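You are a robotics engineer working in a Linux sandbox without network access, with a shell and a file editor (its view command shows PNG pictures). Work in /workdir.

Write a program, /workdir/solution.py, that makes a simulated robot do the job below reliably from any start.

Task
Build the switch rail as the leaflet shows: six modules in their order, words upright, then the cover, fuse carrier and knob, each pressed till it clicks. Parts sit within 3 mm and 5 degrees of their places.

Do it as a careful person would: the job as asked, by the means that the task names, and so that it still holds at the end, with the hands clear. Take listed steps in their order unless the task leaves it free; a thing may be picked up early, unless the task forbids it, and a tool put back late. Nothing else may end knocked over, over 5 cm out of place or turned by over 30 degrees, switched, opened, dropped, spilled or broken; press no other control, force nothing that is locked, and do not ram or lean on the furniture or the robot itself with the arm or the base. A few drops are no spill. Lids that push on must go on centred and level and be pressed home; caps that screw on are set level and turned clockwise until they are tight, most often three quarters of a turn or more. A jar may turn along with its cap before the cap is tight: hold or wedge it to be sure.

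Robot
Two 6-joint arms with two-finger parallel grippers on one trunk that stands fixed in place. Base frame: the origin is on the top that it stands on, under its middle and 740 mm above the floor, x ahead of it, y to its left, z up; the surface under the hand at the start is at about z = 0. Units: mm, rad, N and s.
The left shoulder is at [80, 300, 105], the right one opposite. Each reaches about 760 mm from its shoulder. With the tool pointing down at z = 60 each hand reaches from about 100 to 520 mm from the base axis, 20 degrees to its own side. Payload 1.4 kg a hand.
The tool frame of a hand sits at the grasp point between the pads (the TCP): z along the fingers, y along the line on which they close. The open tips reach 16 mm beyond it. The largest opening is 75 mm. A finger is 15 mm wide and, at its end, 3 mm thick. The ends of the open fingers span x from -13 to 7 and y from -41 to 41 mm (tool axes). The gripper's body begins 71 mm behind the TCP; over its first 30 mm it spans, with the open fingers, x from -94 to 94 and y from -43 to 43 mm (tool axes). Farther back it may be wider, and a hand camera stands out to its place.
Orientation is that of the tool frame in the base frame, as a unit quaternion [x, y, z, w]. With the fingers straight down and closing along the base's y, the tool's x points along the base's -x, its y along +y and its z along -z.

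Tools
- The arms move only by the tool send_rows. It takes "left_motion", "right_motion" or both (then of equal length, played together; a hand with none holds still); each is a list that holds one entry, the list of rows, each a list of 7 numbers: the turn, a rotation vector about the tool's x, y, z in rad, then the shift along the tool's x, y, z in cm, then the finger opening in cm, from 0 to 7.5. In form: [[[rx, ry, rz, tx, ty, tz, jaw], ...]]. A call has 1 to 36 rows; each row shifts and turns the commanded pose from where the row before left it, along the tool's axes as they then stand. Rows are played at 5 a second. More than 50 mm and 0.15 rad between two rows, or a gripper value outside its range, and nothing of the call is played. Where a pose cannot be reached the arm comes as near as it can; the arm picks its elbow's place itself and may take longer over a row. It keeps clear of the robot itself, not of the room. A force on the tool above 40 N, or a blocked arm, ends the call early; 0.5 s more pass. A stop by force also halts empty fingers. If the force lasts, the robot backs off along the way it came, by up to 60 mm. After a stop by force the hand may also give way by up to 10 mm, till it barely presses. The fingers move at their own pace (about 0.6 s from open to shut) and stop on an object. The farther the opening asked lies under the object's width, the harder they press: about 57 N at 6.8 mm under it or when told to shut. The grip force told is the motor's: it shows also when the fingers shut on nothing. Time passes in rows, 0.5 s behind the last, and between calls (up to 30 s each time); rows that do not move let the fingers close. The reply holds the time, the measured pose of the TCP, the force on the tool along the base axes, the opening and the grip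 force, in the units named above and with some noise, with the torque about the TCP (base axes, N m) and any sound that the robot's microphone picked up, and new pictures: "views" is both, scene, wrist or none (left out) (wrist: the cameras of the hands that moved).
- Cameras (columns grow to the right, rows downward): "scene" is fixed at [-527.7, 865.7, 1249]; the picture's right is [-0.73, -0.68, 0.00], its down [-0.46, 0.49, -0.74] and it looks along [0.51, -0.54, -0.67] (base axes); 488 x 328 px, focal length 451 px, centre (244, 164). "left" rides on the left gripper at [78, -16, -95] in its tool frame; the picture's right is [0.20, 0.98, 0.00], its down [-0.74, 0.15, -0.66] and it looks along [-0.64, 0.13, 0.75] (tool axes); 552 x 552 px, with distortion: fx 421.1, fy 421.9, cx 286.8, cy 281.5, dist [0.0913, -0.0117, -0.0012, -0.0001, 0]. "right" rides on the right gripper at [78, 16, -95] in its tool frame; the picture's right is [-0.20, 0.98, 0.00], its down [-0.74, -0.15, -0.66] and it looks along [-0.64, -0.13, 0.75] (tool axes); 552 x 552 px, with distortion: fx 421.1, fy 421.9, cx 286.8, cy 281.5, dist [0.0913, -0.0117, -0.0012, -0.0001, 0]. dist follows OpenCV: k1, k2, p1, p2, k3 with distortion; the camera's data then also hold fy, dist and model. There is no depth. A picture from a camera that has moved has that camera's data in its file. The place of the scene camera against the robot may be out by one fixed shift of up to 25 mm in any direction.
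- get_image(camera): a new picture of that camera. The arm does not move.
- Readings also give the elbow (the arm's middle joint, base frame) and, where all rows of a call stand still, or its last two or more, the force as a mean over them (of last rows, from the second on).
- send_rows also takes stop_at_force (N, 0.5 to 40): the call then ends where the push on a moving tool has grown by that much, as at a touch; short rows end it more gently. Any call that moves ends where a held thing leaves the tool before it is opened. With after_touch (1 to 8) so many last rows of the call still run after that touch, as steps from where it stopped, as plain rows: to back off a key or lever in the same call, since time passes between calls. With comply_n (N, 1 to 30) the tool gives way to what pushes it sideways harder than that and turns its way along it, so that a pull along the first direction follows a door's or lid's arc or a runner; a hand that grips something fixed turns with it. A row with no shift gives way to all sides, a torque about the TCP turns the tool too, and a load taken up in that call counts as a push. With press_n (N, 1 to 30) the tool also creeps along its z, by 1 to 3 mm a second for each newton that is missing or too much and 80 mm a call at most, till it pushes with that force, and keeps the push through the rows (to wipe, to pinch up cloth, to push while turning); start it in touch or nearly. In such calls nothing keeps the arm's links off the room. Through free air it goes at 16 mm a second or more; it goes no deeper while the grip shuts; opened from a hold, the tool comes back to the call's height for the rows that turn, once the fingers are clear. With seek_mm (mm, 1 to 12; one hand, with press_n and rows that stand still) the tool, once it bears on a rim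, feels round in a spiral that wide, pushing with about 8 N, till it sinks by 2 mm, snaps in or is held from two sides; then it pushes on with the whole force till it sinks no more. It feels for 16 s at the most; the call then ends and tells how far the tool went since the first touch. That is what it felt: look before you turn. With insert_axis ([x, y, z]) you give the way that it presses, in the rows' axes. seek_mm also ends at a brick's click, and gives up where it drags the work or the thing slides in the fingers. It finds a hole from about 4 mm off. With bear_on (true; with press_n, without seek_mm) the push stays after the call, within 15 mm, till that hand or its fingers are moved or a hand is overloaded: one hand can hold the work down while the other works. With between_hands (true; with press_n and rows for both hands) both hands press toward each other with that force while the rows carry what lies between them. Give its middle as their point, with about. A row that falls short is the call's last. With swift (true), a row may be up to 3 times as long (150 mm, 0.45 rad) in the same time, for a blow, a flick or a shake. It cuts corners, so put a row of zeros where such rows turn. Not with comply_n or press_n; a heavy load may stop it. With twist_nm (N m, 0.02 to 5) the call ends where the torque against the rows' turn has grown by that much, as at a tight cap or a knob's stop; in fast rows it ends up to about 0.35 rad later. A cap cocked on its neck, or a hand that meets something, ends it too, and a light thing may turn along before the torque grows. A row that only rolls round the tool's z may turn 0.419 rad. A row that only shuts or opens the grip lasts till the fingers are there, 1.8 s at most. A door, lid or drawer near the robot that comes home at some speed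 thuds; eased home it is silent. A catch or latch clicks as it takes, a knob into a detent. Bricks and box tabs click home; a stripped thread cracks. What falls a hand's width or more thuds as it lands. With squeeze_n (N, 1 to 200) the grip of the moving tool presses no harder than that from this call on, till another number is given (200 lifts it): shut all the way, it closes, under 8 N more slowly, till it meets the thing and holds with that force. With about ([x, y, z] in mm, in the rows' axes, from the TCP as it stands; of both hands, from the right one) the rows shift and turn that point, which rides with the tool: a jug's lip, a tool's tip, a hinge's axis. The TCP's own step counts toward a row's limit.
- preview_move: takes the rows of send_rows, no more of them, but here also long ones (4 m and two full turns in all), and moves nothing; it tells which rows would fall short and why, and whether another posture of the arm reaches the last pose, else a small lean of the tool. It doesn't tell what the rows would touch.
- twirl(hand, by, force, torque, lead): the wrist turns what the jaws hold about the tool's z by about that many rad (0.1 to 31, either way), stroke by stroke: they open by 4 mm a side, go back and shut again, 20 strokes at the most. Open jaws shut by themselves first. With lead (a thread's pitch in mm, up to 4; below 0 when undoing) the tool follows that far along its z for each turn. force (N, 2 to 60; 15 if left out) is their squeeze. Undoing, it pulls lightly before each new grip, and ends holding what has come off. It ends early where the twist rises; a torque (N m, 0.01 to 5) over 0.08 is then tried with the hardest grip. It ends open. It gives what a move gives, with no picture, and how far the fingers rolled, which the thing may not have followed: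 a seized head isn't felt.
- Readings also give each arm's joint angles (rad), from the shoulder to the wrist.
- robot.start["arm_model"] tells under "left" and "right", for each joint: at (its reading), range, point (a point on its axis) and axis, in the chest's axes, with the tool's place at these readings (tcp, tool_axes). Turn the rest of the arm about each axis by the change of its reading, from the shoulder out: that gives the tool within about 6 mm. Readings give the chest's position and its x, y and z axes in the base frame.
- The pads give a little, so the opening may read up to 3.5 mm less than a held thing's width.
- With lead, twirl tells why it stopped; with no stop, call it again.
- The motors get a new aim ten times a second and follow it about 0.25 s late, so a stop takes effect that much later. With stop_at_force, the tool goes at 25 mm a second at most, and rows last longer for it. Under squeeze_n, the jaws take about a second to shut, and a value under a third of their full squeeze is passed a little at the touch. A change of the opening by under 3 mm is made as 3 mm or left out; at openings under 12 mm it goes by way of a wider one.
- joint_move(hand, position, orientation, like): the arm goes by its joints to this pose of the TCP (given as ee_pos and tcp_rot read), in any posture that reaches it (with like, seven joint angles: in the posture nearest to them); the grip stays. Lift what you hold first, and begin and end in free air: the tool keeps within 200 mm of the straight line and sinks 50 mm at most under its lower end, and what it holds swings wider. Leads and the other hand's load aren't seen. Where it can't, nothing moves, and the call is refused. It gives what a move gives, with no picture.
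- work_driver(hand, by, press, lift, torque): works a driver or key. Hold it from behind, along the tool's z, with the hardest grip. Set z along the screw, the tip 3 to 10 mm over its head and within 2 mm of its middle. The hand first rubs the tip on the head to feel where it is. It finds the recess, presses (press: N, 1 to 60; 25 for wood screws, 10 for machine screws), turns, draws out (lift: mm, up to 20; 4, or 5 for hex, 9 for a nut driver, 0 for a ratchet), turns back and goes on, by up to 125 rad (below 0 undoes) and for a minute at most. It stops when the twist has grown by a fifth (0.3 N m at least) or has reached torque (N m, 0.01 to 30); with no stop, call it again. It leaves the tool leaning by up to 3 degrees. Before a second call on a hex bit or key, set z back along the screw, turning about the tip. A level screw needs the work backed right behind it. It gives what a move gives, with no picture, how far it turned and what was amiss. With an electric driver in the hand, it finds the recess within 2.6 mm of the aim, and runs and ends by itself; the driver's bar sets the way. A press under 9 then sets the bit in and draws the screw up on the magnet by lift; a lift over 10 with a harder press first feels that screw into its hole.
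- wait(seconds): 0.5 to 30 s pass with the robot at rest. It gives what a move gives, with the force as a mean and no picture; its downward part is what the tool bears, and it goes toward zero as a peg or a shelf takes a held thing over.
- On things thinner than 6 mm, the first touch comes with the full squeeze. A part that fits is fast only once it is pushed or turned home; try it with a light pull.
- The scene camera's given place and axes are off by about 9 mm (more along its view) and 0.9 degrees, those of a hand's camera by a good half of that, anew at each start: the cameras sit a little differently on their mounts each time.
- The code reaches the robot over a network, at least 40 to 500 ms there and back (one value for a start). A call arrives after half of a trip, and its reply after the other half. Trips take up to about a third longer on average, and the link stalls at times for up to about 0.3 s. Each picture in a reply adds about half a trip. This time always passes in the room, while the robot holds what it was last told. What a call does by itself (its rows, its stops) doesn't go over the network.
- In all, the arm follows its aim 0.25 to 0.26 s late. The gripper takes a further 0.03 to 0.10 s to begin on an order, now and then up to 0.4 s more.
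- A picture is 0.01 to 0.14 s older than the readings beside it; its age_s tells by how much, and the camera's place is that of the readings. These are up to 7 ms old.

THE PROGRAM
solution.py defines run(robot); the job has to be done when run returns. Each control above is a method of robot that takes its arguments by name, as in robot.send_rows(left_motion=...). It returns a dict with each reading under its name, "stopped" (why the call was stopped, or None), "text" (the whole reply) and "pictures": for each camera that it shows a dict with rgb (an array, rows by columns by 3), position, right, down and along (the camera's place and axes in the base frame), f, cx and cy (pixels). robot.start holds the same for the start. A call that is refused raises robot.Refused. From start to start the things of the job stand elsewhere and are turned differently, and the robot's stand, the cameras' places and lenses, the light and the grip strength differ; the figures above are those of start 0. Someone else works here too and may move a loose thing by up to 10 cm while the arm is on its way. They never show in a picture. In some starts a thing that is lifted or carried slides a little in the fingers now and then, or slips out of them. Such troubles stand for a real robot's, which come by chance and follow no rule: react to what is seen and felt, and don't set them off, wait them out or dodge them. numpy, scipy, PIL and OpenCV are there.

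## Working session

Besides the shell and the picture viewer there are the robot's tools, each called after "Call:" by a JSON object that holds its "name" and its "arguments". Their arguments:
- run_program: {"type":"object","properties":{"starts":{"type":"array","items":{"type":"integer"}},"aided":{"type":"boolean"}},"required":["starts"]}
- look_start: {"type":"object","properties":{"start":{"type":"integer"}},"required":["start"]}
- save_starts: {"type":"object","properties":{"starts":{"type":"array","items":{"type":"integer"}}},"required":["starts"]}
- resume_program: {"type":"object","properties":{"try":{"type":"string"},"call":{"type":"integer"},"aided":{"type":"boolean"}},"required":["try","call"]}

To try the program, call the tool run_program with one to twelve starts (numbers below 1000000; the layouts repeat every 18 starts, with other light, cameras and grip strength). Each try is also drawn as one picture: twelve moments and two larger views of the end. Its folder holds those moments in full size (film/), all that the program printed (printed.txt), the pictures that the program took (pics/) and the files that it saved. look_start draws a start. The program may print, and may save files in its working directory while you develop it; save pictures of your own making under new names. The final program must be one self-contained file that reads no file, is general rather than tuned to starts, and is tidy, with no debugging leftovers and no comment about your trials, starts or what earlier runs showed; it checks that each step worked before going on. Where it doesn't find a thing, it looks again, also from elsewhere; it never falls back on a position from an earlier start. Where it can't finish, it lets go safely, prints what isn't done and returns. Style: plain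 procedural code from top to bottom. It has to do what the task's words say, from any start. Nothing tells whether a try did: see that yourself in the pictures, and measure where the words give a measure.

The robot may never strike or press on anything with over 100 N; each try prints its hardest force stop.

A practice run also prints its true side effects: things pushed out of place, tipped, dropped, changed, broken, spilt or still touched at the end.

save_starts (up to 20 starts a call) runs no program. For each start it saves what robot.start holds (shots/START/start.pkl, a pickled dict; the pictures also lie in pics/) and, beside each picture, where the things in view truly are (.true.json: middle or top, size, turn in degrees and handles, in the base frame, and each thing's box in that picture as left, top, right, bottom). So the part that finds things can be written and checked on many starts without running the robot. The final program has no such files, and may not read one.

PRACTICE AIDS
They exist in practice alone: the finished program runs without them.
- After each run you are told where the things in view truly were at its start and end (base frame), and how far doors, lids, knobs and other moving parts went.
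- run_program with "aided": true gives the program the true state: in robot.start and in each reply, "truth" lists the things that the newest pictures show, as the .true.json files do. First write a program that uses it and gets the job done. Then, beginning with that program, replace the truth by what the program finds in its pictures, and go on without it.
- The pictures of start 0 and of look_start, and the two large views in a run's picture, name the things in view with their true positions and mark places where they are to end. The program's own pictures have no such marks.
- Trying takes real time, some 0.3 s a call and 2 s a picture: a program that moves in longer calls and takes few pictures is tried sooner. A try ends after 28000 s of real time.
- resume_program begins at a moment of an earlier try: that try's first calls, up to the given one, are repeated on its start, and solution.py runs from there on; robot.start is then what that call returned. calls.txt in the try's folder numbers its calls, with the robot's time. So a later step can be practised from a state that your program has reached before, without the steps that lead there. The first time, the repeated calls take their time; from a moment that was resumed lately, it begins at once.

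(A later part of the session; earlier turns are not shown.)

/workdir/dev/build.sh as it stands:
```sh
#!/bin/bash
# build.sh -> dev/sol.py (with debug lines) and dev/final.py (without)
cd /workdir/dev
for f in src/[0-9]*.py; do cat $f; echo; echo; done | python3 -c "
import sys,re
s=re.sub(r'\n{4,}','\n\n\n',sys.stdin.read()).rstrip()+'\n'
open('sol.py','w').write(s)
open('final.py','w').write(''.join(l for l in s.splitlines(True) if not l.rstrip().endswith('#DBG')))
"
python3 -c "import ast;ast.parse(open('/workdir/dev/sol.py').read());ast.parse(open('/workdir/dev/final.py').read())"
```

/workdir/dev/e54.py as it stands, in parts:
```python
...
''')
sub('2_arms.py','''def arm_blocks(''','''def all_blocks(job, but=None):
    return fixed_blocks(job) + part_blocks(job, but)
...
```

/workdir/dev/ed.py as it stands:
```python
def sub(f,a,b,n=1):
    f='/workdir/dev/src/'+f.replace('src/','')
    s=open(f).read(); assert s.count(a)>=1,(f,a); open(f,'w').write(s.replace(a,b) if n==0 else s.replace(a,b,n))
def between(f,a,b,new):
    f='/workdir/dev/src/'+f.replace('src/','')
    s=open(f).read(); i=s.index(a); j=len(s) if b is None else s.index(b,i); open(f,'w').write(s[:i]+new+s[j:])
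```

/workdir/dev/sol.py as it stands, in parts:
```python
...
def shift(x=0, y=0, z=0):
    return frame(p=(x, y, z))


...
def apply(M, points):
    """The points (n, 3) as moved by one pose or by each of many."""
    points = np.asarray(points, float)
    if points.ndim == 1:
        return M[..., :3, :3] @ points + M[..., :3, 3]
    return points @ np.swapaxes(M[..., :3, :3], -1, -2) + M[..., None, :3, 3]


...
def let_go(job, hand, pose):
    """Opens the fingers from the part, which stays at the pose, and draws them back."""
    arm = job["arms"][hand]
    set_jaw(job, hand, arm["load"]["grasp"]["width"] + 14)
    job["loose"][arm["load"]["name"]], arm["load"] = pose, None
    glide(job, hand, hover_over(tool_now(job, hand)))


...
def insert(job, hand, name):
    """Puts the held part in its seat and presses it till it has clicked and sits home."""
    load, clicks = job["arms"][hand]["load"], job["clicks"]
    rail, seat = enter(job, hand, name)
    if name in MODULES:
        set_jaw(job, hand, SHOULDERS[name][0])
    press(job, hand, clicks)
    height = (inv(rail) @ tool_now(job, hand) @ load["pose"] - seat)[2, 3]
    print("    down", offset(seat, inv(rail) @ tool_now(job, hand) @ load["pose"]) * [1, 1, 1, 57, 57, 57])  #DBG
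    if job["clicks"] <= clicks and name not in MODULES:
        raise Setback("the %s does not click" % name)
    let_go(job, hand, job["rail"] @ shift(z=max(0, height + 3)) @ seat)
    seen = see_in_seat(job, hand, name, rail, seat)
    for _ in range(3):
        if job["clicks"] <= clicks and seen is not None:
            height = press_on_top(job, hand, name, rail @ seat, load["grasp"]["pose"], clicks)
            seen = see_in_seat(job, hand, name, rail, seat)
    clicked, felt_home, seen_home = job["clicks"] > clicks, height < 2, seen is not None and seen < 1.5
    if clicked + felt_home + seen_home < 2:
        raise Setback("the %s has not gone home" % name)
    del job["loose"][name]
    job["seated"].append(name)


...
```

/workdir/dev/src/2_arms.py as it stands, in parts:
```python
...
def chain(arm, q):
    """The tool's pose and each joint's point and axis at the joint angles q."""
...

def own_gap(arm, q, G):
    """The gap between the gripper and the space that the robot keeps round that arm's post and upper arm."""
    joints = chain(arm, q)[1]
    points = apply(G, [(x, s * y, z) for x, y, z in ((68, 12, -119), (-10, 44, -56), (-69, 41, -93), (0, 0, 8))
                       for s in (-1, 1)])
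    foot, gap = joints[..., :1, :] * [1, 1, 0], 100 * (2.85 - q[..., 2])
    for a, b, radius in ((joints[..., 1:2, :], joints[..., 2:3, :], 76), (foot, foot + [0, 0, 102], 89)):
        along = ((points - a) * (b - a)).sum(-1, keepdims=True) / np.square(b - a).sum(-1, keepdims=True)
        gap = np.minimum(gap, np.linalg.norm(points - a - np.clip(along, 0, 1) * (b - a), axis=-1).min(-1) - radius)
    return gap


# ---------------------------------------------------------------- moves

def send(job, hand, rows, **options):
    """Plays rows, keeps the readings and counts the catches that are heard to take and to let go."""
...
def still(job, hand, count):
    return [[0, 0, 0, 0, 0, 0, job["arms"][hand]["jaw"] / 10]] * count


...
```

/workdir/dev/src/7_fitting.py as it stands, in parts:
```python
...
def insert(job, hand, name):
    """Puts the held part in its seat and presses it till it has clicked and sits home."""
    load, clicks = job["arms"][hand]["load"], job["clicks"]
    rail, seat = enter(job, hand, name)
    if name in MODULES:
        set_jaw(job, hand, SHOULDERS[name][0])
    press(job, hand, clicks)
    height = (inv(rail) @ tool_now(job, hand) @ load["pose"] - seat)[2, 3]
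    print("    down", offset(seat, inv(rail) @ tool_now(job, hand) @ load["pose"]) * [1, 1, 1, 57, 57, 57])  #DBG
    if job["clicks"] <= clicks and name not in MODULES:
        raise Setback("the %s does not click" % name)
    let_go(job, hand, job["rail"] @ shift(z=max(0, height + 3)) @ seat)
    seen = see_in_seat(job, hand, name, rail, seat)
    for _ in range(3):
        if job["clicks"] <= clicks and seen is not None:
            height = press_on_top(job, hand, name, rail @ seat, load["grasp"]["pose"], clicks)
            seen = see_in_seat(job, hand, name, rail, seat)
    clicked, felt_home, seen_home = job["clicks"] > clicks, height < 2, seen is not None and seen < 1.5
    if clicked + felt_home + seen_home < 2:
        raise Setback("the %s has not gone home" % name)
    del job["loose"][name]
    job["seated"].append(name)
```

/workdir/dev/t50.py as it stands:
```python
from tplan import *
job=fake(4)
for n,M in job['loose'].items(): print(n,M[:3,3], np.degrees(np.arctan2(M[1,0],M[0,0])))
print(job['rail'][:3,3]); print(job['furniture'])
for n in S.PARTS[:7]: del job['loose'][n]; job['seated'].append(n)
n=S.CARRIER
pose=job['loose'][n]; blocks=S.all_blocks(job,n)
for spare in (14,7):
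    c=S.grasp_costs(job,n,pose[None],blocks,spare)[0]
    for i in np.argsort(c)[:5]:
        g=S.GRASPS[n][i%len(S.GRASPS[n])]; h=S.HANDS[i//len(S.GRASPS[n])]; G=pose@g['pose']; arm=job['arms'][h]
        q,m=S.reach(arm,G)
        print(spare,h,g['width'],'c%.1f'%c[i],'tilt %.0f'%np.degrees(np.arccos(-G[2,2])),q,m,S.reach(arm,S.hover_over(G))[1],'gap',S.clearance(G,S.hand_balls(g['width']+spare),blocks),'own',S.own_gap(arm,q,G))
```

Call:
{"name": "run_program", "arguments": {"starts": [58,41,30,31,32,33,34,35]}}

```text
start 58: the program ran to its end; ended at 908 s after 338 calls; force stops 0; side effects: none; picture: runs/036_start58/film.png
truly, at the start (base frame, mm): white fuse module middle [170.0, -84.0, 17.0], turned -179.0 degrees; red oven module middle [265.0, -336.0, 14.0], turned -35.0 degrees; blue fridge module middle [345.0, -228.0, 14.0], turned 83.0 degrees; green washer module middle [338.0, -346.0, 14.0], turned -4.0 degrees; yellow hood module middle [242.0, 218.0, 14.0], turned -112.0 degrees; grey dimmer module middle [351.0, 107.0, 14.0], turned -96.0 degrees; switch rail cover middle [428.0, -300.0, 4.0], turned -90.0 degrees; black fuse carrier middle [147.0, -219.0, 10.0], turned -138.0 degrees; dimmer knob middle [51.0, 144.0, 9.0], turned -6.0 degrees; rail housing carton middle [465.0, 410.0, 30.0], turned -92.0 degrees; switch rail leaflet middle [574.0, -90.0, 133.0], turned -90.0 degrees; rail module carton middle [465.0, -590.0, 30.0], turned -88.0 degrees
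truly, at the end (base frame, mm): white fuse module middle [250.0, -12.0, 37.0], turned -90.0 degrees; red oven module middle [265.0, -336.0, 14.0], turned -35.0 degrees; blue fridge module middle [345.0, -228.0, 14.0], turned 83.0 degrees; green washer module middle [338.0, -346.0, 14.0], turned -4.0 degrees; grey dimmer module middle [351.0, 107.0, 14.0], turned -96.0 degrees; switch rail cover middle [428.0, -300.0, 4.0], turned -90.0 degrees; black fuse carrier middle [147.0, -219.0, 10.0], turned -138.0 degrees; dimmer knob middle [51.0, 144.0, 9.0], turned -6.0 degrees; rail housing carton middle [465.0, 410.0, 30.0], turned -92.0 degrees; rail module carton middle [465.0, -590.0, 30.0], turned -88.0 degrees
Giving up: not in sight: white fuse module.
Not fitted: white fuse module, red oven module, blue fridge module, green washer module, yellow hood module, grey dimmer module, cover, fuse carrier, knob.
== setbacks 7 cpu 123 wall 821

start 41: the program ran to its end; ended at 676 s after 247 calls; force stops 0; side effects: none; picture: runs/036_start41/film.png
truly, at the start (base frame, mm): white fuse module middle [407.0, -464.0, 17.0], turned 103.0 degrees; blue fridge module middle [342.0, 129.0, 14.0], turned -7.0 degrees; green washer module middle [390.0, -341.0, 14.0], turned -117.0 degrees; yellow hood module middle [192.0, -174.0, 14.0], turned -47.0 degrees; grey dimmer module middle [95.0, 89.0, 14.0], turned -52.0 degrees; switch rail cover middle [429.0, -84.0, 4.0], turned 78.0 degrees; black fuse carrier middle [279.0, -312.0, 10.0], turned 8.0 degrees; dimmer knob middle [212.0, -56.0, 9.0], turned 98.0 degrees; rail housing carton middle [515.0, 360.0, 30.0], turned -92.0 degrees; switch rail leaflet middle [603.0, -236.0, 133.0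], turned -88.0 degrees; rail module carton middle [515.0, -640.0, 30.0], turned -88.0 degrees
truly, at the end (base frame, mm): white fuse module middle [300.0, -63.0, 37.0], turned -90.0 degrees; red oven module middle [155.0, -446.0, 14.0], turned -132.0 degrees; blue fridge module middle [342.0, 129.0, 14.0], turned -7.0 degrees; green washer module middle [390.0, -341.0, 14.0], turned -117.0 degrees; yellow hood module middle [192.0, -174.0, 14.0], turned -47.0 degrees; grey dimmer module middle [95.0, 89.0, 14.0], turned -52.0 degrees; switch rail cover middle [429.0, -84.0, 4.0], turned 78.0 degrees; black fuse carrier middle [279.0, -312.0, 10.0], turned 8.0 degrees; dimmer knob middle [212.0, -56.0, 9.0], turned 98.0 degrees; rail housing carton middle [515.0, 360.0, 30.0], turned -92.0 degrees; rail module carton middle [515.0, -640.0, 30.0], turned -88.0 degrees; switch rail leaflet middle [603.0, -236.0, 133.0], turned -88.0 degrees
Giving up: not in sight: white fuse module.
Not fitted: white fuse module, red oven module, blue fridge module, green washer module, yellow hood module, grey dimmer module, cover, fuse carrier, knob.
== setbacks 4 cpu 183 wall 772

start 30: the program ran to its end; ended at 935 s after 363 calls; force stops 0; side effects: none; picture: runs/036_start30/film.png
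truly, at the start (base frame, mm): white fuse module middle [352.0, -262.0, 17.0], turned -13.0 degrees; red oven module middle [184.0, -153.0, 14.0], turned -15.0 degrees; blue fridge module middle [155.0, 33.0, 14.0], turned -2.0 degrees; green washer module middle [236.0, -392.0, 14.0], turned -135.0 degrees; yellow hood module middle [306.0, 230.0, 14.0], turned -107.0 degrees; grey dimmer module middle [228.0, 120.0, 14.0], turned 108.0 degrees; switch rail cover middle [382.0, -104.0, 4.0], turned 116.0 degrees; black fuse carrier middle [373.0, -362.0, 10.0], turned 8.0 degrees; dimmer knob middle [319.0, 88.0, 9.0], turned 46.0 degrees; rail housing carton middle [465.0, 410.0, 30.0], turned -92.0 degrees; switch rail leaflet middle [574.0, -97.0, 133.0], turned -90.0 degrees; rail module carton middle [465.0, -590.0, 30.0], turned -88.0 degrees
truly, at the end (base frame, mm): white fuse module middle [250.0, -12.0, 37.0], turned 89.0 degrees; red oven module middle [184.0, -153.0, 14.0], turned -15.0 degrees; blue fridge module middle [155.0, 33.0, 14.0], turned -2.0 degrees; green washer module middle [236.0, -392.0, 14.0], turned -135.0 degrees; yellow hood module middle [306.0, 230.0, 14.0], turned -107.0 degrees; grey dimmer module middle [228.0, 120.0, 14.0], turned 108.0 degrees; switch rail cover middle [382.0, -104.0, 4.0], turned 116.0 degrees; black fuse carrier middle [373.0, -362.0, 10.0], turned 8.0 degrees; dimmer knob middle [319.0, 88.0, 9.0], turned 46.0 degrees; rail housing carton middle [465.0, 410.0, 30.0], turned -92.0 degrees; rail module carton middle [465.0, -590.0, 30.0], turned -88.0 degrees
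Giving up: not in sight: white fuse module.
Not fitted: white fuse module, red oven module, blue fridge module, green washer module, yellow hood module, grey dimmer module, cover, fuse carrier, knob.
== setbacks 9 cpu 149 wall 888

start 31: the program ran to its end; ended at 659 s after 266 calls; force stops 0; side effects: none; picture: runs/036_start31/film.png
truly, at the start (base frame, mm): white fuse module middle [482.0, -104.0, 17.0], turned 19.0 degrees; red oven module middle [410.0, -270.0, 14.0], turned -96.0 degrees; blue fridge module middle [190.0, -220.0, 14.0], turned 143.0 degrees; green washer module middle [203.0, -318.0, 14.0], turned -161.0 degrees; yellow hood module middle [226.0, -115.0, 14.0], turned 95.0 degrees; grey dimmer module middle [411.0, 89.0, 14.0], turned -3.0 degrees; switch rail cover middle [402.0, -79.0, 4.0], turned -92.0 degrees; black fuse carrier middle [407.0, -351.0, 10.0], turned 174.0 degrees; dimmer knob middle [247.0, 24.0, 9.0], turned -98.0 degrees; rail housing carton middle [515.0, 360.0, 30.0], turned -92.0 degrees; switch rail leaflet middle [618.0, -89.0, 133.0], turned -90.0 degrees; rail module carton middle [515.0, -640.0, 30.0], turned -88.0 degrees
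truly, at the end (base frame, mm): white fuse module middle [300.0, -63.0, 37.0], turned 90.0 degrees; red oven module middle [410.0, -270.0, 14.0], turned -96.0 degrees; blue fridge module middle [190.0, -220.0, 14.0], turned 143.0 degrees; green washer module middle [203.0, -318.0, 14.0], turned -161.0 degrees; yellow hood module middle [226.0, -115.0, 14.0], turned 95.0 degrees; grey dimmer module middle [411.0, 89.0, 14.0], turned -3.0 degrees; switch rail cover middle [402.0, -79.0, 4.0], turned -92.0 degrees; black fuse carrier middle [407.0, -351.0, 10.0], turned 174.0 degrees; dimmer knob middle [247.0, 24.0, 9.0], turned -98.0 degrees; rail housing carton middle [515.0, 360.0, 30.0], turned -92.0 degrees; rail module carton middle [515.0, -640.0, 30.0], turned -88.0 degrees
Giving up: not in sight: white fuse module.
Not fitted: white fuse module, red oven module, blue fridge module, green washer module, yellow hood module, grey dimmer module, cover, fuse carrier, knob.
== setbacks 5 cpu 153 wall 730

start 32: the program ran to its end; ended at 899 s after 366 calls; force stops 0; side effects: none; picture: runs/036_start32/film.png
truly, at the start (base frame, mm): white fuse module middle [274.0, -280.0, 17.0], turned 72.0 degrees; red oven module middle [223.0, -171.0, 14.0], turned -21.0 degrees; blue fridge module middle [115.0, 82.0, 14.0], turned -129.0 degrees; green washer module middle [318.0, -124.0, 14.0], turned 118.0 degrees; yellow hood module middle [372.0, 360.0, 14.0], turned -87.0 degrees; grey dimmer module middle [287.0, 262.0, 14.0], turned 10.0 degrees; switch rail cover middle [397.0, 129.0, 4.0], turned -90.0 degrees; black fuse carrier middle [107.0, -165.0, 10.0], turned -6.0 degrees; dimmer knob middle [481.0, 285.0, 9.0],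 turned -68.0 degrees; rail module carton middle [515.0, -440.0, 30.0], turned -88.0 degrees; rail housing carton middle [515.0, 560.0, 30.0], turned -92.0 degrees; switch rail leaflet middle [624.0, 60.0, 133.0], turned -90.0 degrees
truly, at the end (base frame, mm): white fuse module middle [300.0, 138.0, 37.0], turned -90.0 degrees; blue fridge module middle [115.0, 82.0, 14.0], turned -129.0 degrees; green washer module middle [318.0, -124.0, 14.0], turned 118.0 degrees; yellow hood module middle [372.0, 360.0, 14.0], turned -87.0 degrees; grey dimmer module middle [287.0, 262.0, 14.0], turned 10.0 degrees; switch rail cover middle [397.0, 129.0, 4.0], turned -90.0 degrees; dimmer knob middle [481.0, 285.0, 9.0], turned -68.0 degrees; rail module carton middle [515.0, -440.0, 30.0], turned -88.0 degrees; rail housing carton middle [515.0, 560.0, 30.0], turned -92.0 degrees
Giving up: not in sight: white fuse module.
Not fitted: white fuse module, red oven module, blue fridge module, green washer module, yellow hood module, grey dimmer module, cover, fuse carrier, knob.
== setbacks 8 cpu 175 wall 919

start 33: the program ran to its end; ended at 758 s after 243 calls; force stops 0; side effects: none; picture: runs/036_start33/film.png
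truly, at the start (base frame, mm): white fuse module middle [468.0, -205.0, 17.0], turned -151.0 degrees; red oven module middle [402.0, -228.0, 14.0], turned -87.0 degrees; blue fridge module middle [392.0, 181.0, 14.0], turned -175.0 degrees; green washer module middle [191.0, -180.0, 14.0], turned -3.0 degrees; yellow hood module middle [328.0, 255.0, 14.0], turned 70.0 degrees; switch rail cover middle [383.0, -59.0, 4.0], turned -90.0 degrees; black fuse carrier middle [217.0, -63.0, 10.0], turned -14.0 degrees; rail housing carton middle [515.0, 460.0, 30.0], turned -92.0 degrees; rail module carton middle [515.0, -540.0, 30.0], turned -88.0 degrees; switch rail leaflet middle [624.0, -40.0, 133.0], turned -90.0 degrees
truly, at the end (base frame, mm): red oven module middle [402.0, -228.0, 14.0], turned -87.0 degrees; blue fridge module middle [392.0, 181.0, 14.0], turned -175.0 degrees; green washer module middle [191.0, -180.0, 14.0], turned -3.0 degrees; yellow hood module middle [328.0, 255.0, 14.0], turned 70.0 degrees; black fuse carrier middle [217.0, -63.0, 10.0], turned -14.0 degrees; rail housing carton middle [515.0, 460.0, 30.0], turned -92.0 degrees; rail module carton middle [515.0, -540.0, 30.0], turned -88.0 degrees
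Giving up: not in sight: white fuse module.
Not fitted: white fuse module, red oven module, blue fridge module, green washer module, yellow hood module, grey dimmer module, cover, fuse carrier, knob.
== setbacks 4 cpu 129 wall 678

start 34: the program ran to its end; ended at 772 s after 294 calls; force stops 0; side effects: none; picture: runs/036_start34/film.png
truly, at the start (base frame, mm): white fuse module middle [446.0, -270.0, 17.0], turned 105.0 degrees; red oven module middle [322.0, -267.0, 14.0], turned 30.0 degrees; blue fridge module middle [476.0, -113.0, 14.0], turned -15.0 degrees; green washer module middle [230.0, -69.0, 14.0], turned 159.0 degrees; yellow hood module middle [191.0, 3.0, 14.0], turned -134.0 degrees; grey dimmer module middle [349.0, 150.0, 14.0], turned -103.0 degrees; switch rail cover middle [389.0, -36.0, 4.0], turned -84.0 degrees; black fuse carrier middle [328.0, -206.0, 10.0], turned 48.0 degrees; dimmer knob middle [136.0, 190.0, 9.0], turned -140.0 degrees; rail housing carton middle [515.0, 460.0, 30.0], turned -92.0 degrees; rail module carton middle [515.0, -540.0, 30.0], turned -88.0 degrees; switch rail leaflet middle [616.0, -3.0, 133.0], turned -91.0 degrees
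truly, at the end (base frame, mm): white fuse module middle [300.0, 37.0, 37.0], turned 90.0 degrees; red oven module middle [322.0, -267.0, 14.0], turned 30.0 degrees; blue fridge module middle [476.0, -113.0, 14.0], turned -15.0 degrees; green washer module middle [230.0, -69.0, 14.0], turned 159.0 degrees; yellow hood module middle [191.0, 3.0, 14.0], turned -134.0 degrees; grey dimmer module middle [349.0, 150.0, 14.0], turned -103.0 degrees; switch rail cover middle [389.0, -36.0, 4.0], turned -84.0 degrees; black fuse carrier middle [328.0, -206.0, 10.0], turned 48.0 degrees; dimmer knob middle [136.0, 190.0, 9.0], turned -140.0 degrees; rail module carton middle [515.0, -540.0, 30.0], turned -88.0 degrees; rail housing carton middle [515.0, 460.0, 30.0], turned -92.0 degrees
Giving up: not in sight: white fuse module.
Not fitted: white fuse module, red oven module, blue fridge module, green washer module, yellow hood module, grey dimmer module, cover, fuse carrier, knob.
== setbacks 6 cpu 124 wall 753

start 35: the program ran to its end; ended at 811 s after 350 calls; force stops 0; side effects: none; picture: runs/036_start35/film.png
truly, at the start (base frame, mm): white fuse module middle [409.0, -251.0, 17.0], turned -135.0 degrees; red oven module middle [201.0, 100.0, 14.0], turned 135.0 degrees; blue fridge module middle [378.0, 176.0, 14.0], turned -3.0 degrees; green washer module middle [304.0, -243.0, 14.0], turned 6.0 degrees; yellow hood module middle [366.0, 81.0, 14.0], turned 153.0 degrees; grey dimmer module middle [288.0, 200.0, 14.0], turned 137.0 degrees; switch rail cover middle [435.0, -87.0, 4.0], turned -105.0 degrees; black fuse carrier middle [229.0, -66.0, 10.0], turned -7.0 degrees; dimmer knob middle [108.0, 99.0, 9.0], turned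 6.0 degrees; rail housing carton middle [515.0, 460.0, 30.0], turned -92.0 degrees; rail module carton middle [515.0, -540.0, 30.0], turned -88.0 degrees; switch rail leaflet middle [613.0, -15.0, 133.0], turned -91.0 degrees
truly, at the end (base frame, mm): white fuse module middle [300.0, 37.0, 37.0], turned -90.0 degrees; red oven module middle [201.0, 100.0, 14.0], turned 135.0 degrees; blue fridge module middle [378.0, 176.0, 14.0], turned -3.0 degrees; green washer module middle [304.0, -243.0, 14.0], turned 6.0 degrees; yellow hood module middle [366.0, 81.0, 14.0], turned 153.0 degrees; grey dimmer module middle [288.0, 200.0, 14.0], turned 137.0 degrees; switch rail cover middle [435.0, -87.0, 4.0], turned -105.0 degrees; dimmer knob middle [108.0, 99.0, 9.0], turned 6.0 degrees; rail housing carton middle [515.0, 460.0, 30.0], turned -92.0 degrees; rail module carton middle [515.0, -540.0, 30.0], turned -88.0 degrees
Giving up: not in sight: white fuse module.
Not fitted: white fuse module, red oven module, blue fridge module, green washer module, yellow hood module, grey dimmer module, cover, fuse carrier, knob.
== setbacks 9 cpu 146 wall 812
```

```bash
cd /workdir; grep -n -A22 -m1 "^PLAN" runs/036_start41/log.txt | cut -c1-200; grep -h "Trying" runs/036_*/log.txt | sort | uniq -c | sort -rn
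```

```text
29:PLAN white fuse module right 32 46 tilt 0 [ 408.05 -468.8 ] -> seat c0.0
30- 22 t269 r white  track sure=0.92 shown=1 moved=[-0.8 1.2 0.6 -0.2 0.1 -0.3]
31- 23 t270 r white  track sure=0.91 shown=1 moved=[1.1 1.5 0.6 -0.2 -0.0 0.2]
32- 24 t274 r white  track sure=0.88 shown=0.98 moved=[-0.3 -0.6 -1.3 0.0 0.1 -0.1]
33-    closed 31.3 [-0.5  -0.92 -2.28  0.09 -0.08  0.16]
34- 25 t285 r white  load edges=0.84 e0=0.84 e1=0.86 paints=0.94 moved=[-0.1 0.1 0.1 0.0 -0.0 0.0] w=31.30
35- 26 t287 r white  steady edges=0.64 moved=[0.0 0.0 0.0 0.0 -0.0 -0.0] w=31.30
36- 27 t287 r rail rail ag=0.99 moved=[0.3 1.0 1.4 -0.1 0.1 0.0] part=[2.0 -0.9 35.5 -0.2 -0.2 0.3]
37- 28 t288 r white  steady edges=0.55 moved=[0.0 0.0 0.0 0.0 -0.0 -0.0] w=31.30
38- 29 t288 r rail rail ag=0.98 moved=[0.4 0.9 1.2 -0.0 0.1 0.0] part=[-0.2 0.4 29.2 0.2 0.2 0.0]
39-    probe [0. 0.] [ 0.99 -0.06 13.38] [0.22, 0.18, 1.59]
40-    slid [0.93 0.24 7.67]
41-    t299 snap  [-0.1, 3.3, 20.2]
42-    pressed 20 [303.7  -66.29  58.1 ] [-0.1, 3.3, 20.2]
43-    down [ 2.34  0.96 -1.86  0.22 -0.6  -0.28]
44- 30 t302 r rail rail ag=0.88 moved=[-0.1 0.8 1.5 0.2 0.2 0.1] part=[0.0 0.5 -0.3 0.1 -0.2 -0.0]
45- 31 t302 r white  seat edges=0.83 off=[-0.0 0.0 0.2 -0.0 0.0 -0.0]
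46-Trying again: the white fuse module has not gone home.
47-checkpoint sb1 t 301.9 cpu 100 wall 420
48-PLAN white fuse module right 32 46 tilt 0 [302.37 -64.79] -> seat c4.7
49- 32 t311 r white  track sure=0.88 shown=0.88 moved=[-0.5 2.1 0.6 0.7 -0.0 -0.1]
50- 33 t315 r white  track sure=0.86 shown=0.81 moved=[0.4 -0.3 -0.7 0.3 -0.1 -0.3]
51-    closed 31.1 [ 0.36  0.47 -2.36  0.02  0.18  0.01]
     31 Trying again: the white fuse module has not gone home.
     12 Trying again: the fingers did not close properly on the white fuse module.
      5 Trying again: the white fuse module is hidden from this side.
      4 Trying again: the white fuse module is not where it was.
```

```bash
cd /workdir/dev; python3 -c "
import numpy as np; print(True+np.True_+np.True_)"; python3 - <<'E'
from ed import *
sub('7_fitting.py','if clicked + felt_home + seen_home < 2:','if np.count_nonzero([clicked, felt_home, seen_home]) < 2:')
E
./build.sh; grep -n "count_nonzero" sol.py
```

```text
True
1824:    if np.count_nonzero([clicked, felt_home, seen_home]) < 2:
```

Call:
{"name": "run_program", "arguments": {"starts": [58,41]}}

```text
start 58: the program ran to its end; ended at 1298 s after 603 calls; force stops 0; side effects: none; picture: runs/037_start58/film.png
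truly, at the start (base frame, mm): white fuse module middle [170.0, -84.0, 17.0], turned -179.0 degrees; red oven module middle [265.0, -336.0, 14.0], turned -35.0 degrees; blue fridge module middle [345.0, -228.0, 14.0], turned 83.0 degrees; green washer module middle [338.0, -346.0, 14.0], turned -4.0 degrees; yellow hood module middle [242.0, 218.0, 14.0], turned -112.0 degrees; grey dimmer module middle [351.0, 107.0, 14.0], turned -96.0 degrees; switch rail cover middle [428.0, -300.0, 4.0], turned -90.0 degrees; black fuse carrier middle [147.0, -219.0, 10.0], turned -138.0 degrees; dimmer knob middle [51.0, 144.0, 9.0], turned -6.0 degrees; rail housing carton middle [465.0, 410.0, 30.0], turned -92.0 degrees; switch rail leaflet middle [574.0, -90.0, 133.0], turned -90.0 degrees; rail module carton middle [465.0, -590.0, 30.0], turned -88.0 degrees
truly, at the end (base frame, mm): white fuse module middle [250.0, -13.0, 37.0], turned -90.0 degrees; red oven module middle [250.0, -44.0, 40.0], turned -90.0 degrees; blue fridge module middle [250.0, -75.0, 40.0], turned -90.0 degrees; green washer module middle [250.0, -106.0, 40.0], turned -90.0 degrees; yellow hood module middle [250.0, -137.0, 40.0], turned -90.0 degrees; switch rail cover middle [250.0, -90.0, 48.0], turned -90.0 degrees; black fuse carrier middle [250.0, -13.0, 55.0], turned -90.0 degrees; dimmer knob middle [250.0, -168.0, 62.0], turned -151.0 degrees; rail housing carton middle [465.0, 410.0, 30.0], turned -92.0 degrees; rail module carton middle [465.0, -590.0, 30.0], turned -88.0 degrees
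All nine parts are fitted.
== setbacks 4 cpu 148 wall 1047

start 41: the program ran to its end; ended at 960 s after 506 calls; force stops 1, the hardest at 40 N; side effects: none; picture: runs/037_start41/film.png
truly, at the start (base frame, mm): white fuse module middle [407.0, -464.0, 17.0], turned 103.0 degrees; blue fridge module middle [342.0, 129.0, 14.0], turned -7.0 degrees; green washer module middle [390.0, -341.0, 14.0], turned -117.0 degrees; yellow hood module middle [192.0, -174.0, 14.0], turned -47.0 degrees; grey dimmer module middle [95.0, 89.0, 14.0], turned -52.0 degrees; switch rail cover middle [429.0, -84.0, 4.0], turned 78.0 degrees; black fuse carrier middle [279.0, -312.0, 10.0], turned 8.0 degrees; dimmer knob middle [212.0, -56.0, 9.0], turned 98.0 degrees; rail housing carton middle [515.0, 360.0, 30.0], turned -92.0 degrees; switch rail leaflet middle [603.0, -236.0, 133.0], turned -88.0 degrees; rail module carton middle [515.0, -640.0, 30.0], turned -88.0 degrees
truly, at the end (base frame, mm): white fuse module middle [300.0, -63.0, 37.0], turned -90.0 degrees; red oven module middle [300.0, -94.0, 40.0], turned -90.0 degrees; blue fridge module middle [300.0, -125.0, 40.0], turned -90.0 degrees; green washer module middle [300.0, -155.0, 40.0], turned -90.0 degrees; yellow hood module middle [300.0, -187.0, 40.0], turned -90.0 degrees; grey dimmer module middle [300.0, -218.0, 43.0], turned -90.0 degrees; switch rail cover middle [300.0, -140.0, 48.0], turned 90.0 degrees; black fuse carrier middle [300.0, -62.0, 55.0], turned 90.0 degrees; dimmer knob middle [300.0, -218.0, 62.0], turned 77.0 degrees; rail housing carton middle [515.0, 360.0, 30.0], turned -92.0 degrees; rail module carton middle [515.0, -640.0, 30.0], turned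 -88.0 degrees; switch rail leaflet middle [603.0, -236.0, 133.0], turned -88.0 degrees
All nine parts are fitted.
== setbacks 4 cpu 165 wall 855
```

```bash
cd /workdir/dev; cat lg.py | head -40; for r in 037_start58 037_start41; do echo "#### $r"; grep -E "Trying|SLIP|SHORT|UNSETT|stopped|force|pushed|==" ../runs/$r/log.txt | cut -c1-220; done
```

```text
"""condensed log: python3 lg.py RUN.. ; only what is unusual"""
import sys,re
for run in sys.argv[1:]:
    print('#####',run); out=[]; probes=[]
    for l in open('/workdir/runs/%s/log.txt'%run):
        l=l.rstrip(); t=l.strip()
        num=lambda k:float(re.search(k+r'=([-\d.]+)',l).group(1))
        vec=lambda s:[float(x) for x in re.findall(r'-?\d+\.?\d*',s)]
        if t.startswith('PLAN'):
            m=re.match(r'PLAN (\w+).* (left|right) ([\d.]+) [\d.]+ tilt (\d+) \[(.*?)\] -> (.*) c([\d.]+)',t)
            print('%s %s w%s t%s (%s)%s c%s'%(m[1],m[2][0],m[3],m[4],','.join('%.0f'%x for x in vec(m[5])),'>seat' if 'seat' in m[6] else '',m[7]),end='; ')
        elif t.startswith('checkpoint c'): print('| t%s'%t.split()[3])
        elif t.startswith('probe'): v=vec(t.split(']')[1]); print('p(%.1f,%.1f,%.1f)'%tuple(v),end='')
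        elif t.startswith('slid'): print('s%.1f'%vec(t)[2],end=' ')
        elif t.startswith('down'): print('d%.1f'%vec(t)[2],end=' ')
        elif t.startswith('pressed 20') or 'as much as was asked' in t or t.startswith(('checkpoint','rail','leaflet','carton','cover fit')): pass
        elif ' snap ' in t: print('snap%.0f'%vec(t.split('[')[1])[2],end=' ')
        elif t.startswith('closed'):
            v=vec(t)
            if max(map(abs,v[1:3]))>2 or abs(v[3])>3 or max(map(abs,v[4:]))>2: print('\n   ',t)
        elif t.startswith('put'):
            v=vec(t)
            if max(map(abs,v[:3]))>6: print('\n   ',t[:60])
        elif re.match(r'\d+ t\d+',t):
            if ' spot ' in t or ' stock ' in t: continue
            if ' track ' in t and num('sure')>.55: continue
            if ' load ' in t and num('edges')>.6 and max(map(abs,vec(t.split('moved=')[1])[:6]))<2: continue
            if ' steady ' in t and num('edges')>.5 and max(map(abs,vec(t.split('moved=')[1])[:3]))<.6: continue
            if ' rail rail ' in t and num('ag')>.62: continue
            if ' seat ' in t and num('edges')>.5 and abs(vec(t.split('off=')[1])[2])<1.3: continue
            print('\n   ',t[:130])
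        elif t.startswith('SHORT'): print('[short:%s]'%re.search(r'\(row \d+: (.*?)\)',t)[1][:60] if '(row' in t else t[:100],end='')
        elif t.startswith('UNSETTLED'): print('[unsettled %s]'%t.split('[')[1].split(']')[0][:22],end='')
        else: print('\n   ',t[:150])
#### 037_start58
    t352 None stopped in row 3 (right hand): the force on the tool changed by as much as was asked; the commanded pose now l [1.1, -0.2, 0.8]
    t389 None stopped in row 3 (right hand): the force on the tool changed by as much as was asked; the commanded pose now l [-0.1, -0.7, 0.0]
    t410 None stopped in row 7 (right hand): the held thing left the tool; the commanded pose is now the measured one [-1.4, 0.1, -0.8]
Trying again: the right hand did not get there (stopped in row 7 (right hand): the held thing left the tool; the commanded pose is now the measured one).
    SLIP red oven module at [ 310.11 -385.04   91.04] after 6.7 s
    t471 None stopped in row 3 (right hand): the force on the tool changed by as much as was asked; the commanded pose now l [-0.1, 0.1, -0.3]
    t504 None stopped in row 3 (right hand): the force on the tool changed by as much as was asked; the commanded pose now l [0.3, -0.3, 0.5]
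    t580 None stopped in row 3 (right hand): the force on the tool changed by as much as was asked; the commanded pose now l [-0.5, -0.4, -0.5]
    t604 None stopped in row 11 (right hand): the held thing left the tool; the commanded pose is now the measured one [1.2, -0.7, -0.1]
Trying again: the right hand did not get there (stopped in row 11 (right hand): the held thing left the tool; the commanded pose is now the measured one).
    SLIP blue fridge module at [329.95 -49.47 142.71] after 7.4 s
    t648 None stopped in row 2 (right hand): the force on the tool changed by as much as was asked; the commanded pose now l [-2.4, -2.1, -1.2]
    t686 None stopped in row 3 (right hand): the force on the tool changed by as much as was asked; the commanded pose now l [0.6, 0.0, -0.2]
    t766 None stopped in row 3 (right hand): the force on the tool changed by as much as was asked; the commanded pose now l [1.0, -2.3, 2.2]
    t847 None stopped in row 3 (left hand): the force on the tool changed by as much as was asked; the commanded pose now li [-0.3, -0.8, -0.5]
    t879 None stopped in row 3 (left hand): the force on the tool changed by as much as was asked; the commanded pose now li [0.5, 0.4, 0.0]
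    SHORT ['left hand out of reach, approached as far as the arm can: row 3 (row 3: the arm would meet the other arm; short by 4.0 mm and 0.0 rad)'] [ 1.37  1.03  0.62  1.26  1.24 -1.07]
    SHORT ['left hand out of reach, approached as far as the arm can: row 1 (row 1: the arm would meet the other arm; short by 3.0 mm and 0.0 rad)'] [ 1.37  1.03  0.61  1.27  1.24 -1.07]
    SHORT ['left hand out of reach, approached as far as the arm can: row 1 (row 1: the arm would meet the other arm; short by 5.0 mm and 0.0 rad)'] [ 1.37  1.03  0.61  1.27  1.24 -1.07]
    SHORT ['left hand out of reach, approached as far as the arm can: row 1 (row 1: the arm would meet the other arm; short by 5.0 mm and 0.0 rad)'] [ 1.37  1.03  0.62  1.26  1.24 -1.07]
    UNSETTLED [-0.48 -1.76 -4.93  0.09 -0.08  0.34] [ 1.37  1.03  0.62  1.26  1.24 -1.07] (array([ 1.37,  1.04,  0.63,  1.24,  1.25, -1.07]), np.float64(0.14298071092681108)) [-0.3, 1.5, -1.2]
Trying again: the left hand does not get there.
    t1120 None stopped in row 4 (right hand): the force on the tool changed by as much as was asked; the commanded pose now l [-0.3, 0.3, 0.7]
Trying again: the right hand met something.
    t1148 None stopped in row 3 (right hand): the force on the tool changed by as much as was asked; the commanded pose now l [-0.4, 0.4, -0.1]
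    t1237 None stopped in row 3 (left hand): the force on the tool changed by as much as was asked; the commanded pose now li [-1.3, 1.4, 0.4]
== setbacks 4 cpu 148 wall 1047
#### 037_start41
    t335 None stopped in row 3 (right hand): the force on the tool changed by as much as was asked; the commanded pose now l [0.7, -1.4, 0.5]
    UNSETTLED [ 0.87  0.46  2.47  0.31 -0.14  0.02] [1.17 0.84 1.06 0.97 2.21 1.22] (array([1.17, 0.83, 1.06, 0.97, 2.21, 1.22]), np.float64(0.5649277765265632)) [0.2, 1.4, 1.0]
    t415 None stopped in row 3 (right hand): the force on the tool changed by as much as was asked; the commanded pose now l [-0.1, -0.8, 0.2]
    t475 None stopped in row 5 (right hand): the held thing left the tool; the commanded pose is now the measured one [0.3, 0.3, -0.1]
Trying again: the right hand did not get there (stopped in row 5 (right hand): the held thing left the tool; the commanded pose is now the measured one).
    SLIP green washer module at [ 394.92 -358.44  106.92] after 5.5 s
    t507 None stopped in row 2 (right hand): the force on the tool changed by as much as was asked; the commanded pose now l [-0.4, 0.1, -0.3]
    t535 None stopped in row 2 (right hand): the force on the tool changed by as much as was asked; the commanded pose now l [-0.7, 0.3, -0.7]
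Trying again: the green washer module lies the other way round.
    t566 None stopped in row 4 (right hand): the held thing left the tool; the commanded pose is now the measured one [0.9, 0.1, -0.1]
Trying again: the green washer module did not come along.
    SLIP green washer module at [ 410.81 -357.9    68.18] after 4.0 s
    t653 None stopped in row 2 (right hand): the force on the tool changed by as much as was asked; the commanded pose now l [0.0, -0.4, 0.1]
    t680 None stopped in row 3 (right hand): the force on the tool changed by as much as was asked; the commanded pose now l [-1.2, 0.8, -0.4]
Trying again: the grey dimmer module is not where it was.
    t787 None stopped in row 3 (right hand): the force on the tool changed by as much as was asked; the commanded pose now l [0.2, 0.6, -0.7]
    t818 None stopped in row 3 (right hand): the force on the tool changed by as much as was asked; the commanded pose now l [0.2, -0.2, -0.4]
    t919 None stopped in row 1 (right hand): the force on the tool passed its limit at 40 N (the readings are from after the [0.6, 1.6, 4.7]
== setbacks 4 cpu 165 wall 855
```

```bash
cd /workdir/dev; L=../runs/037_start41/log.txt; grep -n -B14 -A8 "passed its limit" $L | cut -c1-200; grep -n -B5 -A8 "is not where" $L | cut -c1-200; L=../runs/037_start58/log.txt; grep -n -B8 -A10 "met something" $L | cut -c1-200
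```

```text
250-PLAN fuse carrier right 27 41 tilt 0 [ 279.3  -316.17] -> seat c0.8
251-136 t891 r fuse c track sure=0.95 shown=1 moved=[0.5 0.1 -0.4 -0.1 -0.2 0.1]
252-137 t894 r fuse c track sure=0.97 shown=1 moved=[-0.4 1.4 -0.5 -0.2 0.4 0.1]
253-    closed 25.9 [ 0.33  0.26  0.66 -0.01  0.14  0.25]
254-138 t904 r fuse c load edges=0.99 e0=0.99 e1=0.99 paints=0.98 moved=[-0.5 -0.1 -0.2 0.0 -0.0 -0.0] w=25.90
255-139 t906 r fuse c steady edges=1.00 moved=[-0.0 -0.0 -0.0 0.0 -0.0 -0.0] w=25.90
256-140 t906 r rail rail ag=0.82 moved=[0.2 1.1 1.0 -0.6 0.7 0.1] part=[-0.7 1.5 38.5 -1.1 1.7 -180.0]
257-141 t908 r fuse c steady edges=0.95 moved=[-0.0 -0.0 0.0 0.0 -0.0 -0.0] w=25.90
258-142 t908 r rail rail ag=0.85 moved=[0.1 1.2 0.8 -0.6 0.7 0.0] part=[2.1 -0.6 12.5 -1.0 0.2 180.0]
259-    probe [0. 0.] [-0.9   0.26  6.25] [0.72, 1.23, 4.12]
260-    slid [-1.13 -0.21  3.26]
261-    t918 snap  [-0.5, 3.1, 21.8]
262-    pressed 20 [302.87 -65.18  70.82] [-0.5, 3.1, 21.8]
263-    down [ 1.29  0.42 -2.44  0.37  0.52 -0.08]
264:    t919 None stopped in row 1 (right hand): the force on the tool passed its limit at 40 N (the readings are from after the [0.6, 1.6, 4.7]
265-143 t920 r rail rail ag=0.78 moved=[0.0 1.2 3.2 2.4 0.4 -0.0] part=[0.6 0.1 -2.4 4.7 -0.5 -179.9]
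266-144 t920 r fuse c seat edges=0.84 off=[0.1 -0.1 -2.3 0.1 -0.0 0.0]
267-checkpoint c7 t 920.3 cpu 161 wall 818
268-PLAN knob right 27 41 tilt 0 [212.15 -60.43] -> seat c0.3
269-145 t923 r knob track sure=0.80 shown=1 moved=[2.1 3.5 1.1 0.1 -0.1 -0.0]
270-146 t925 r knob track sure=0.72 shown=1 moved=[-0.5 0.7 -0.9 -0.2 0.2 -0.0]
271-147 t929 r knob track sure=0.75 shown=1 moved=[-0.3 -0.7 1.6 0.3 0.4 -0.0]
272-    closed 26.1 [ 0.35  0.07 -0.37 -0.07  0.05  0.1 ]
191-105 t720 r rail rail ag=0.91 moved=[0.1 -0.4 1.1 0.2 0.5 0.1] part=[-0.4 0.2 -0.6 0.2 0.3 -0.1]
192-106 t720 r yellow seat edges=0.82 off=[-0.0 0.0 0.1 -0.0 0.0 0.0]
193-checkpoint c4 t 720.3 cpu 139 wall 647
194-PLAN grey dimmer module left 45.5 59.5 tilt 31 [108.1  67.5] -> (array([244.06, 195.94]), np.float64(0.0)) c2.0
195-107 t737 l grey d track sure=0.02 shown=0.86 moved=[-33.8 8.8 16.4 0.0 0.0 -7.3]
196:Trying again: the grey dimmer module is not where it was.
197-checkpoint sb4 t 736.8 cpu 143 wall 659
198-108 t745 l grey d spot sure=0.82 shown=1 at=[142.8 -6.6 11.0] label=grey dimmer module
199-109 t748 l grey d stock sure=0.84 shown=0.98 moved=[0.5 0.2 -0.1 0.0 0.5 0.4]
200-PLAN grey dimmer module right 46 60 tilt 30 [143.42  -6.26] -> (array([ 316.27, -430.48]), np.float64(0.0)) c0.9
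201-110 t766 r grey d track sure=0.83 shown=1 moved=[0.0 3.9 3.6 0.8 0.7 -0.1]
202-111 t767 r grey d track sure=0.86 shown=1 moved=[0.9 -0.1 0.1 0.2 0.0 -0.1]
203-112 t771 r grey d track sure=0.78 shown=1.00 moved=[-1.9 0.3 -0.3 -0.1 0.1 0.3]
204-    closed 45.0 [ 0.58 -0.35 -0.05  0.15 -0.21  0.02]
276-    SHORT ['left hand out of reach, approached as far as the arm can: row 1 (row 1: the arm would meet the other arm; short by 5.0 mm and 0.0 rad)'] [ 1.37  1.03  0.62  1.26  1.24 -1.07]
277-    UNSETTLED [-0.48 -1.76 -4.93  0.09 -0.08  0.34] [ 1.37  1.03  0.62  1.26  1.24 -1.07] (array([ 1.37,  1.04,  0.63,  1.24,  1.25, -1.07]), np.float64(0.14298071092681108)) [-0.3, 1.5, -1.2]
278-Trying again: the left hand does not get there.
279-checkpoint sb3 t 1094.2 cpu 128 wall 874
280-PLAN fuse carrier right 16 30 tilt 45 [ 147.77 -219.58] -> (array([ 380., -150.]), np.float64(1.0)) c7.3
281-154 t1114 r fuse c track sure=0.95 shown=1 moved=[1.6 2.6 0.0 0.4 0.4 0.1]
282-155 t1116 r fuse c track sure=0.97 shown=1 moved=[0.1 0.4 0.0 0.3 0.4 -0.1]
283-    t1120 None stopped in row 4 (right hand): the force on the tool changed by as much as was asked; the commanded pose now l [-0.3, 0.3, 0.7]
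284:Trying again: the right hand met something.
285-checkpoint sb4 t 1119.5 cpu 131 wall 891
286-PLAN fuse carrier right 16 30 tilt 30 [ 149.51 -216.59] -> (array([ 380., -150.]), np.float64(1.0)) c9.7
287-156 t1130 r fuse c track sure=0.99 shown=1 moved=[-1.7 0.6 0.8 -0.1 0.3 0.3]
288-157 t1134 r fuse c track sure=1.00 shown=1 moved=[1.0 -0.1 -0.9 -0.1 0.4 -0.1]
289-    closed 15.0 [-1.03  0.01 -0.1   0.49  0.13  0.23]
290-158 t1142 r fuse c load edges=0.97 e0=0.97 e1=0.96 paints=0.98 moved=[-0.1 -0.1 0.0 0.0 0.0 -0.0] w=15.00
291-    t1148 None stopped in row 3 (right hand): the force on the tool changed by as much as was asked; the commanded pose now l [-0.4, 0.4, -0.1]
292-    put [ 0.18  1.81 -2.26  0.37  0.01 -0.05] [-0.4, 0.4, -0.1]
293-159 t1151 r fuse c track sure=0.96 shown=1 moved=[0.7 -2.8 -1.8 -0.2 0.4 -0.0]
294-PLAN fuse carrier right 27 41 tilt 0 [ 380.87 -150.98] -> seat c0.0
```

```bash
cd /workdir/dev; python3 - <<'E'
from ed import *
between('2_arms.py','def own_gap(arm, q, G):','# ---------------------------------------------------------------- moves','''def own_gap(arm, q, G):
    """The gap between the gripper and the space that the robot keeps round its upper arm and both posts."""
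    joints = chain(arm, q)[1]
    points = apply(G, [(x, s * y, z) for x, y, z in ((68, 12, -119), (-10, 44, -56), (-69, 41, -93), (0, 0, 8))
                       for s in (-1, 1)])
    foot, other = (joints[..., :1, :] * [1, side, 0] for side in (1, -1))
    gap = 100 * (2.85 - q[..., 2])
    for a, b, radius in ((joints[..., 1:2, :], joints[..., 2:3, :], 76), (foot, foot + [0, 0, 102], 89),
                         (other, other + [0, 0, 150], 105)):
        along = ((points - a) * (b - a)).sum(-1, keepdims=True) / np.square(b - a).sum(-1, keepdims=True)
        gap = np.minimum(gap, np.linalg.norm(points - a - np.clip(along, 0, 1) * (b - a), axis=-1).min(-1) - radius)
    return gap


''')
sub('7_fitting.py','''    let_go(job, hand, job["rail"] @ shift(z=max(0, height + 3)) @ seat)''','''    send(job, hand, still(job, hand, 4), press_n=3)
    let_go(job, hand, job["rail"] @ shift(z=max(0, height + 3)) @ seat)''')
E
./build.sh; python3 t50.py | tail -10 | head -4; python3 tplan.py 14 | tail -11
```

```text
14 right 16 c7.3 tilt 45 [-0.19  0.24  2.46  1.12  1.13  0.49] 0.41726376146484667 0.2582877205080092 gap 3.0208152801713197 own 3.2288883280962466
14 right 16 c10.7 tilt 30 [-0.12 -0.04  2.5   1.09  1.23  0.65] 0.44540356124534397 0.28199819210393473 gap 15.285179138183594 own 1.3960686854253481
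14 right 16 c13.0 tilt 38 [-0.14  0.08  2.5   1.09  1.17  0.59] 0.44492135630246565 0.2807479766584995 gap 10.465968933105469 own -0.10151992886974881
14 left 27 c19.0 tilt 23 [ 1.36  1.03  0.68  1.23  1.23 -1.02] 0.19005942910700369 0.07794257246567082 gap 2.2016868591308594 own -1.6788107920745432
start 14 missing []
  white  r w46/60 +8>+8 (185,15) c0.0 T4.7 | l seat c0.2
  red ov r w46/60 +0>+0 (429,-213) c0.0 T8.1 | l w46/60 -45>+38 (215,375) c0.5 T5.9 | l seat c0.2
  blue f l w46/60 -44>+38 (215,375) c0.7 T5.6 | l seat c0.2
  green  r w46/60 +37>-45 (155,30) c0.6 T7.1 | l seat c0.5
  yellow l w46/60 +0>+0 (389,313) c0.0 T8.1 | l w46/60 -45>+38 (380,330) c0.6 T5.3 | l seat c0.3
  grey d l w46/60 -37>+45 (305,330) c1.3 T6.6 | l seat c0.0
  cover  l seat c0.2
  fuse c r w27/41 +15>+15 (140,90) c1.2 T6.0 | l seat c0.1
  knob   l seat c0.1
  time 25.02975082397461
```

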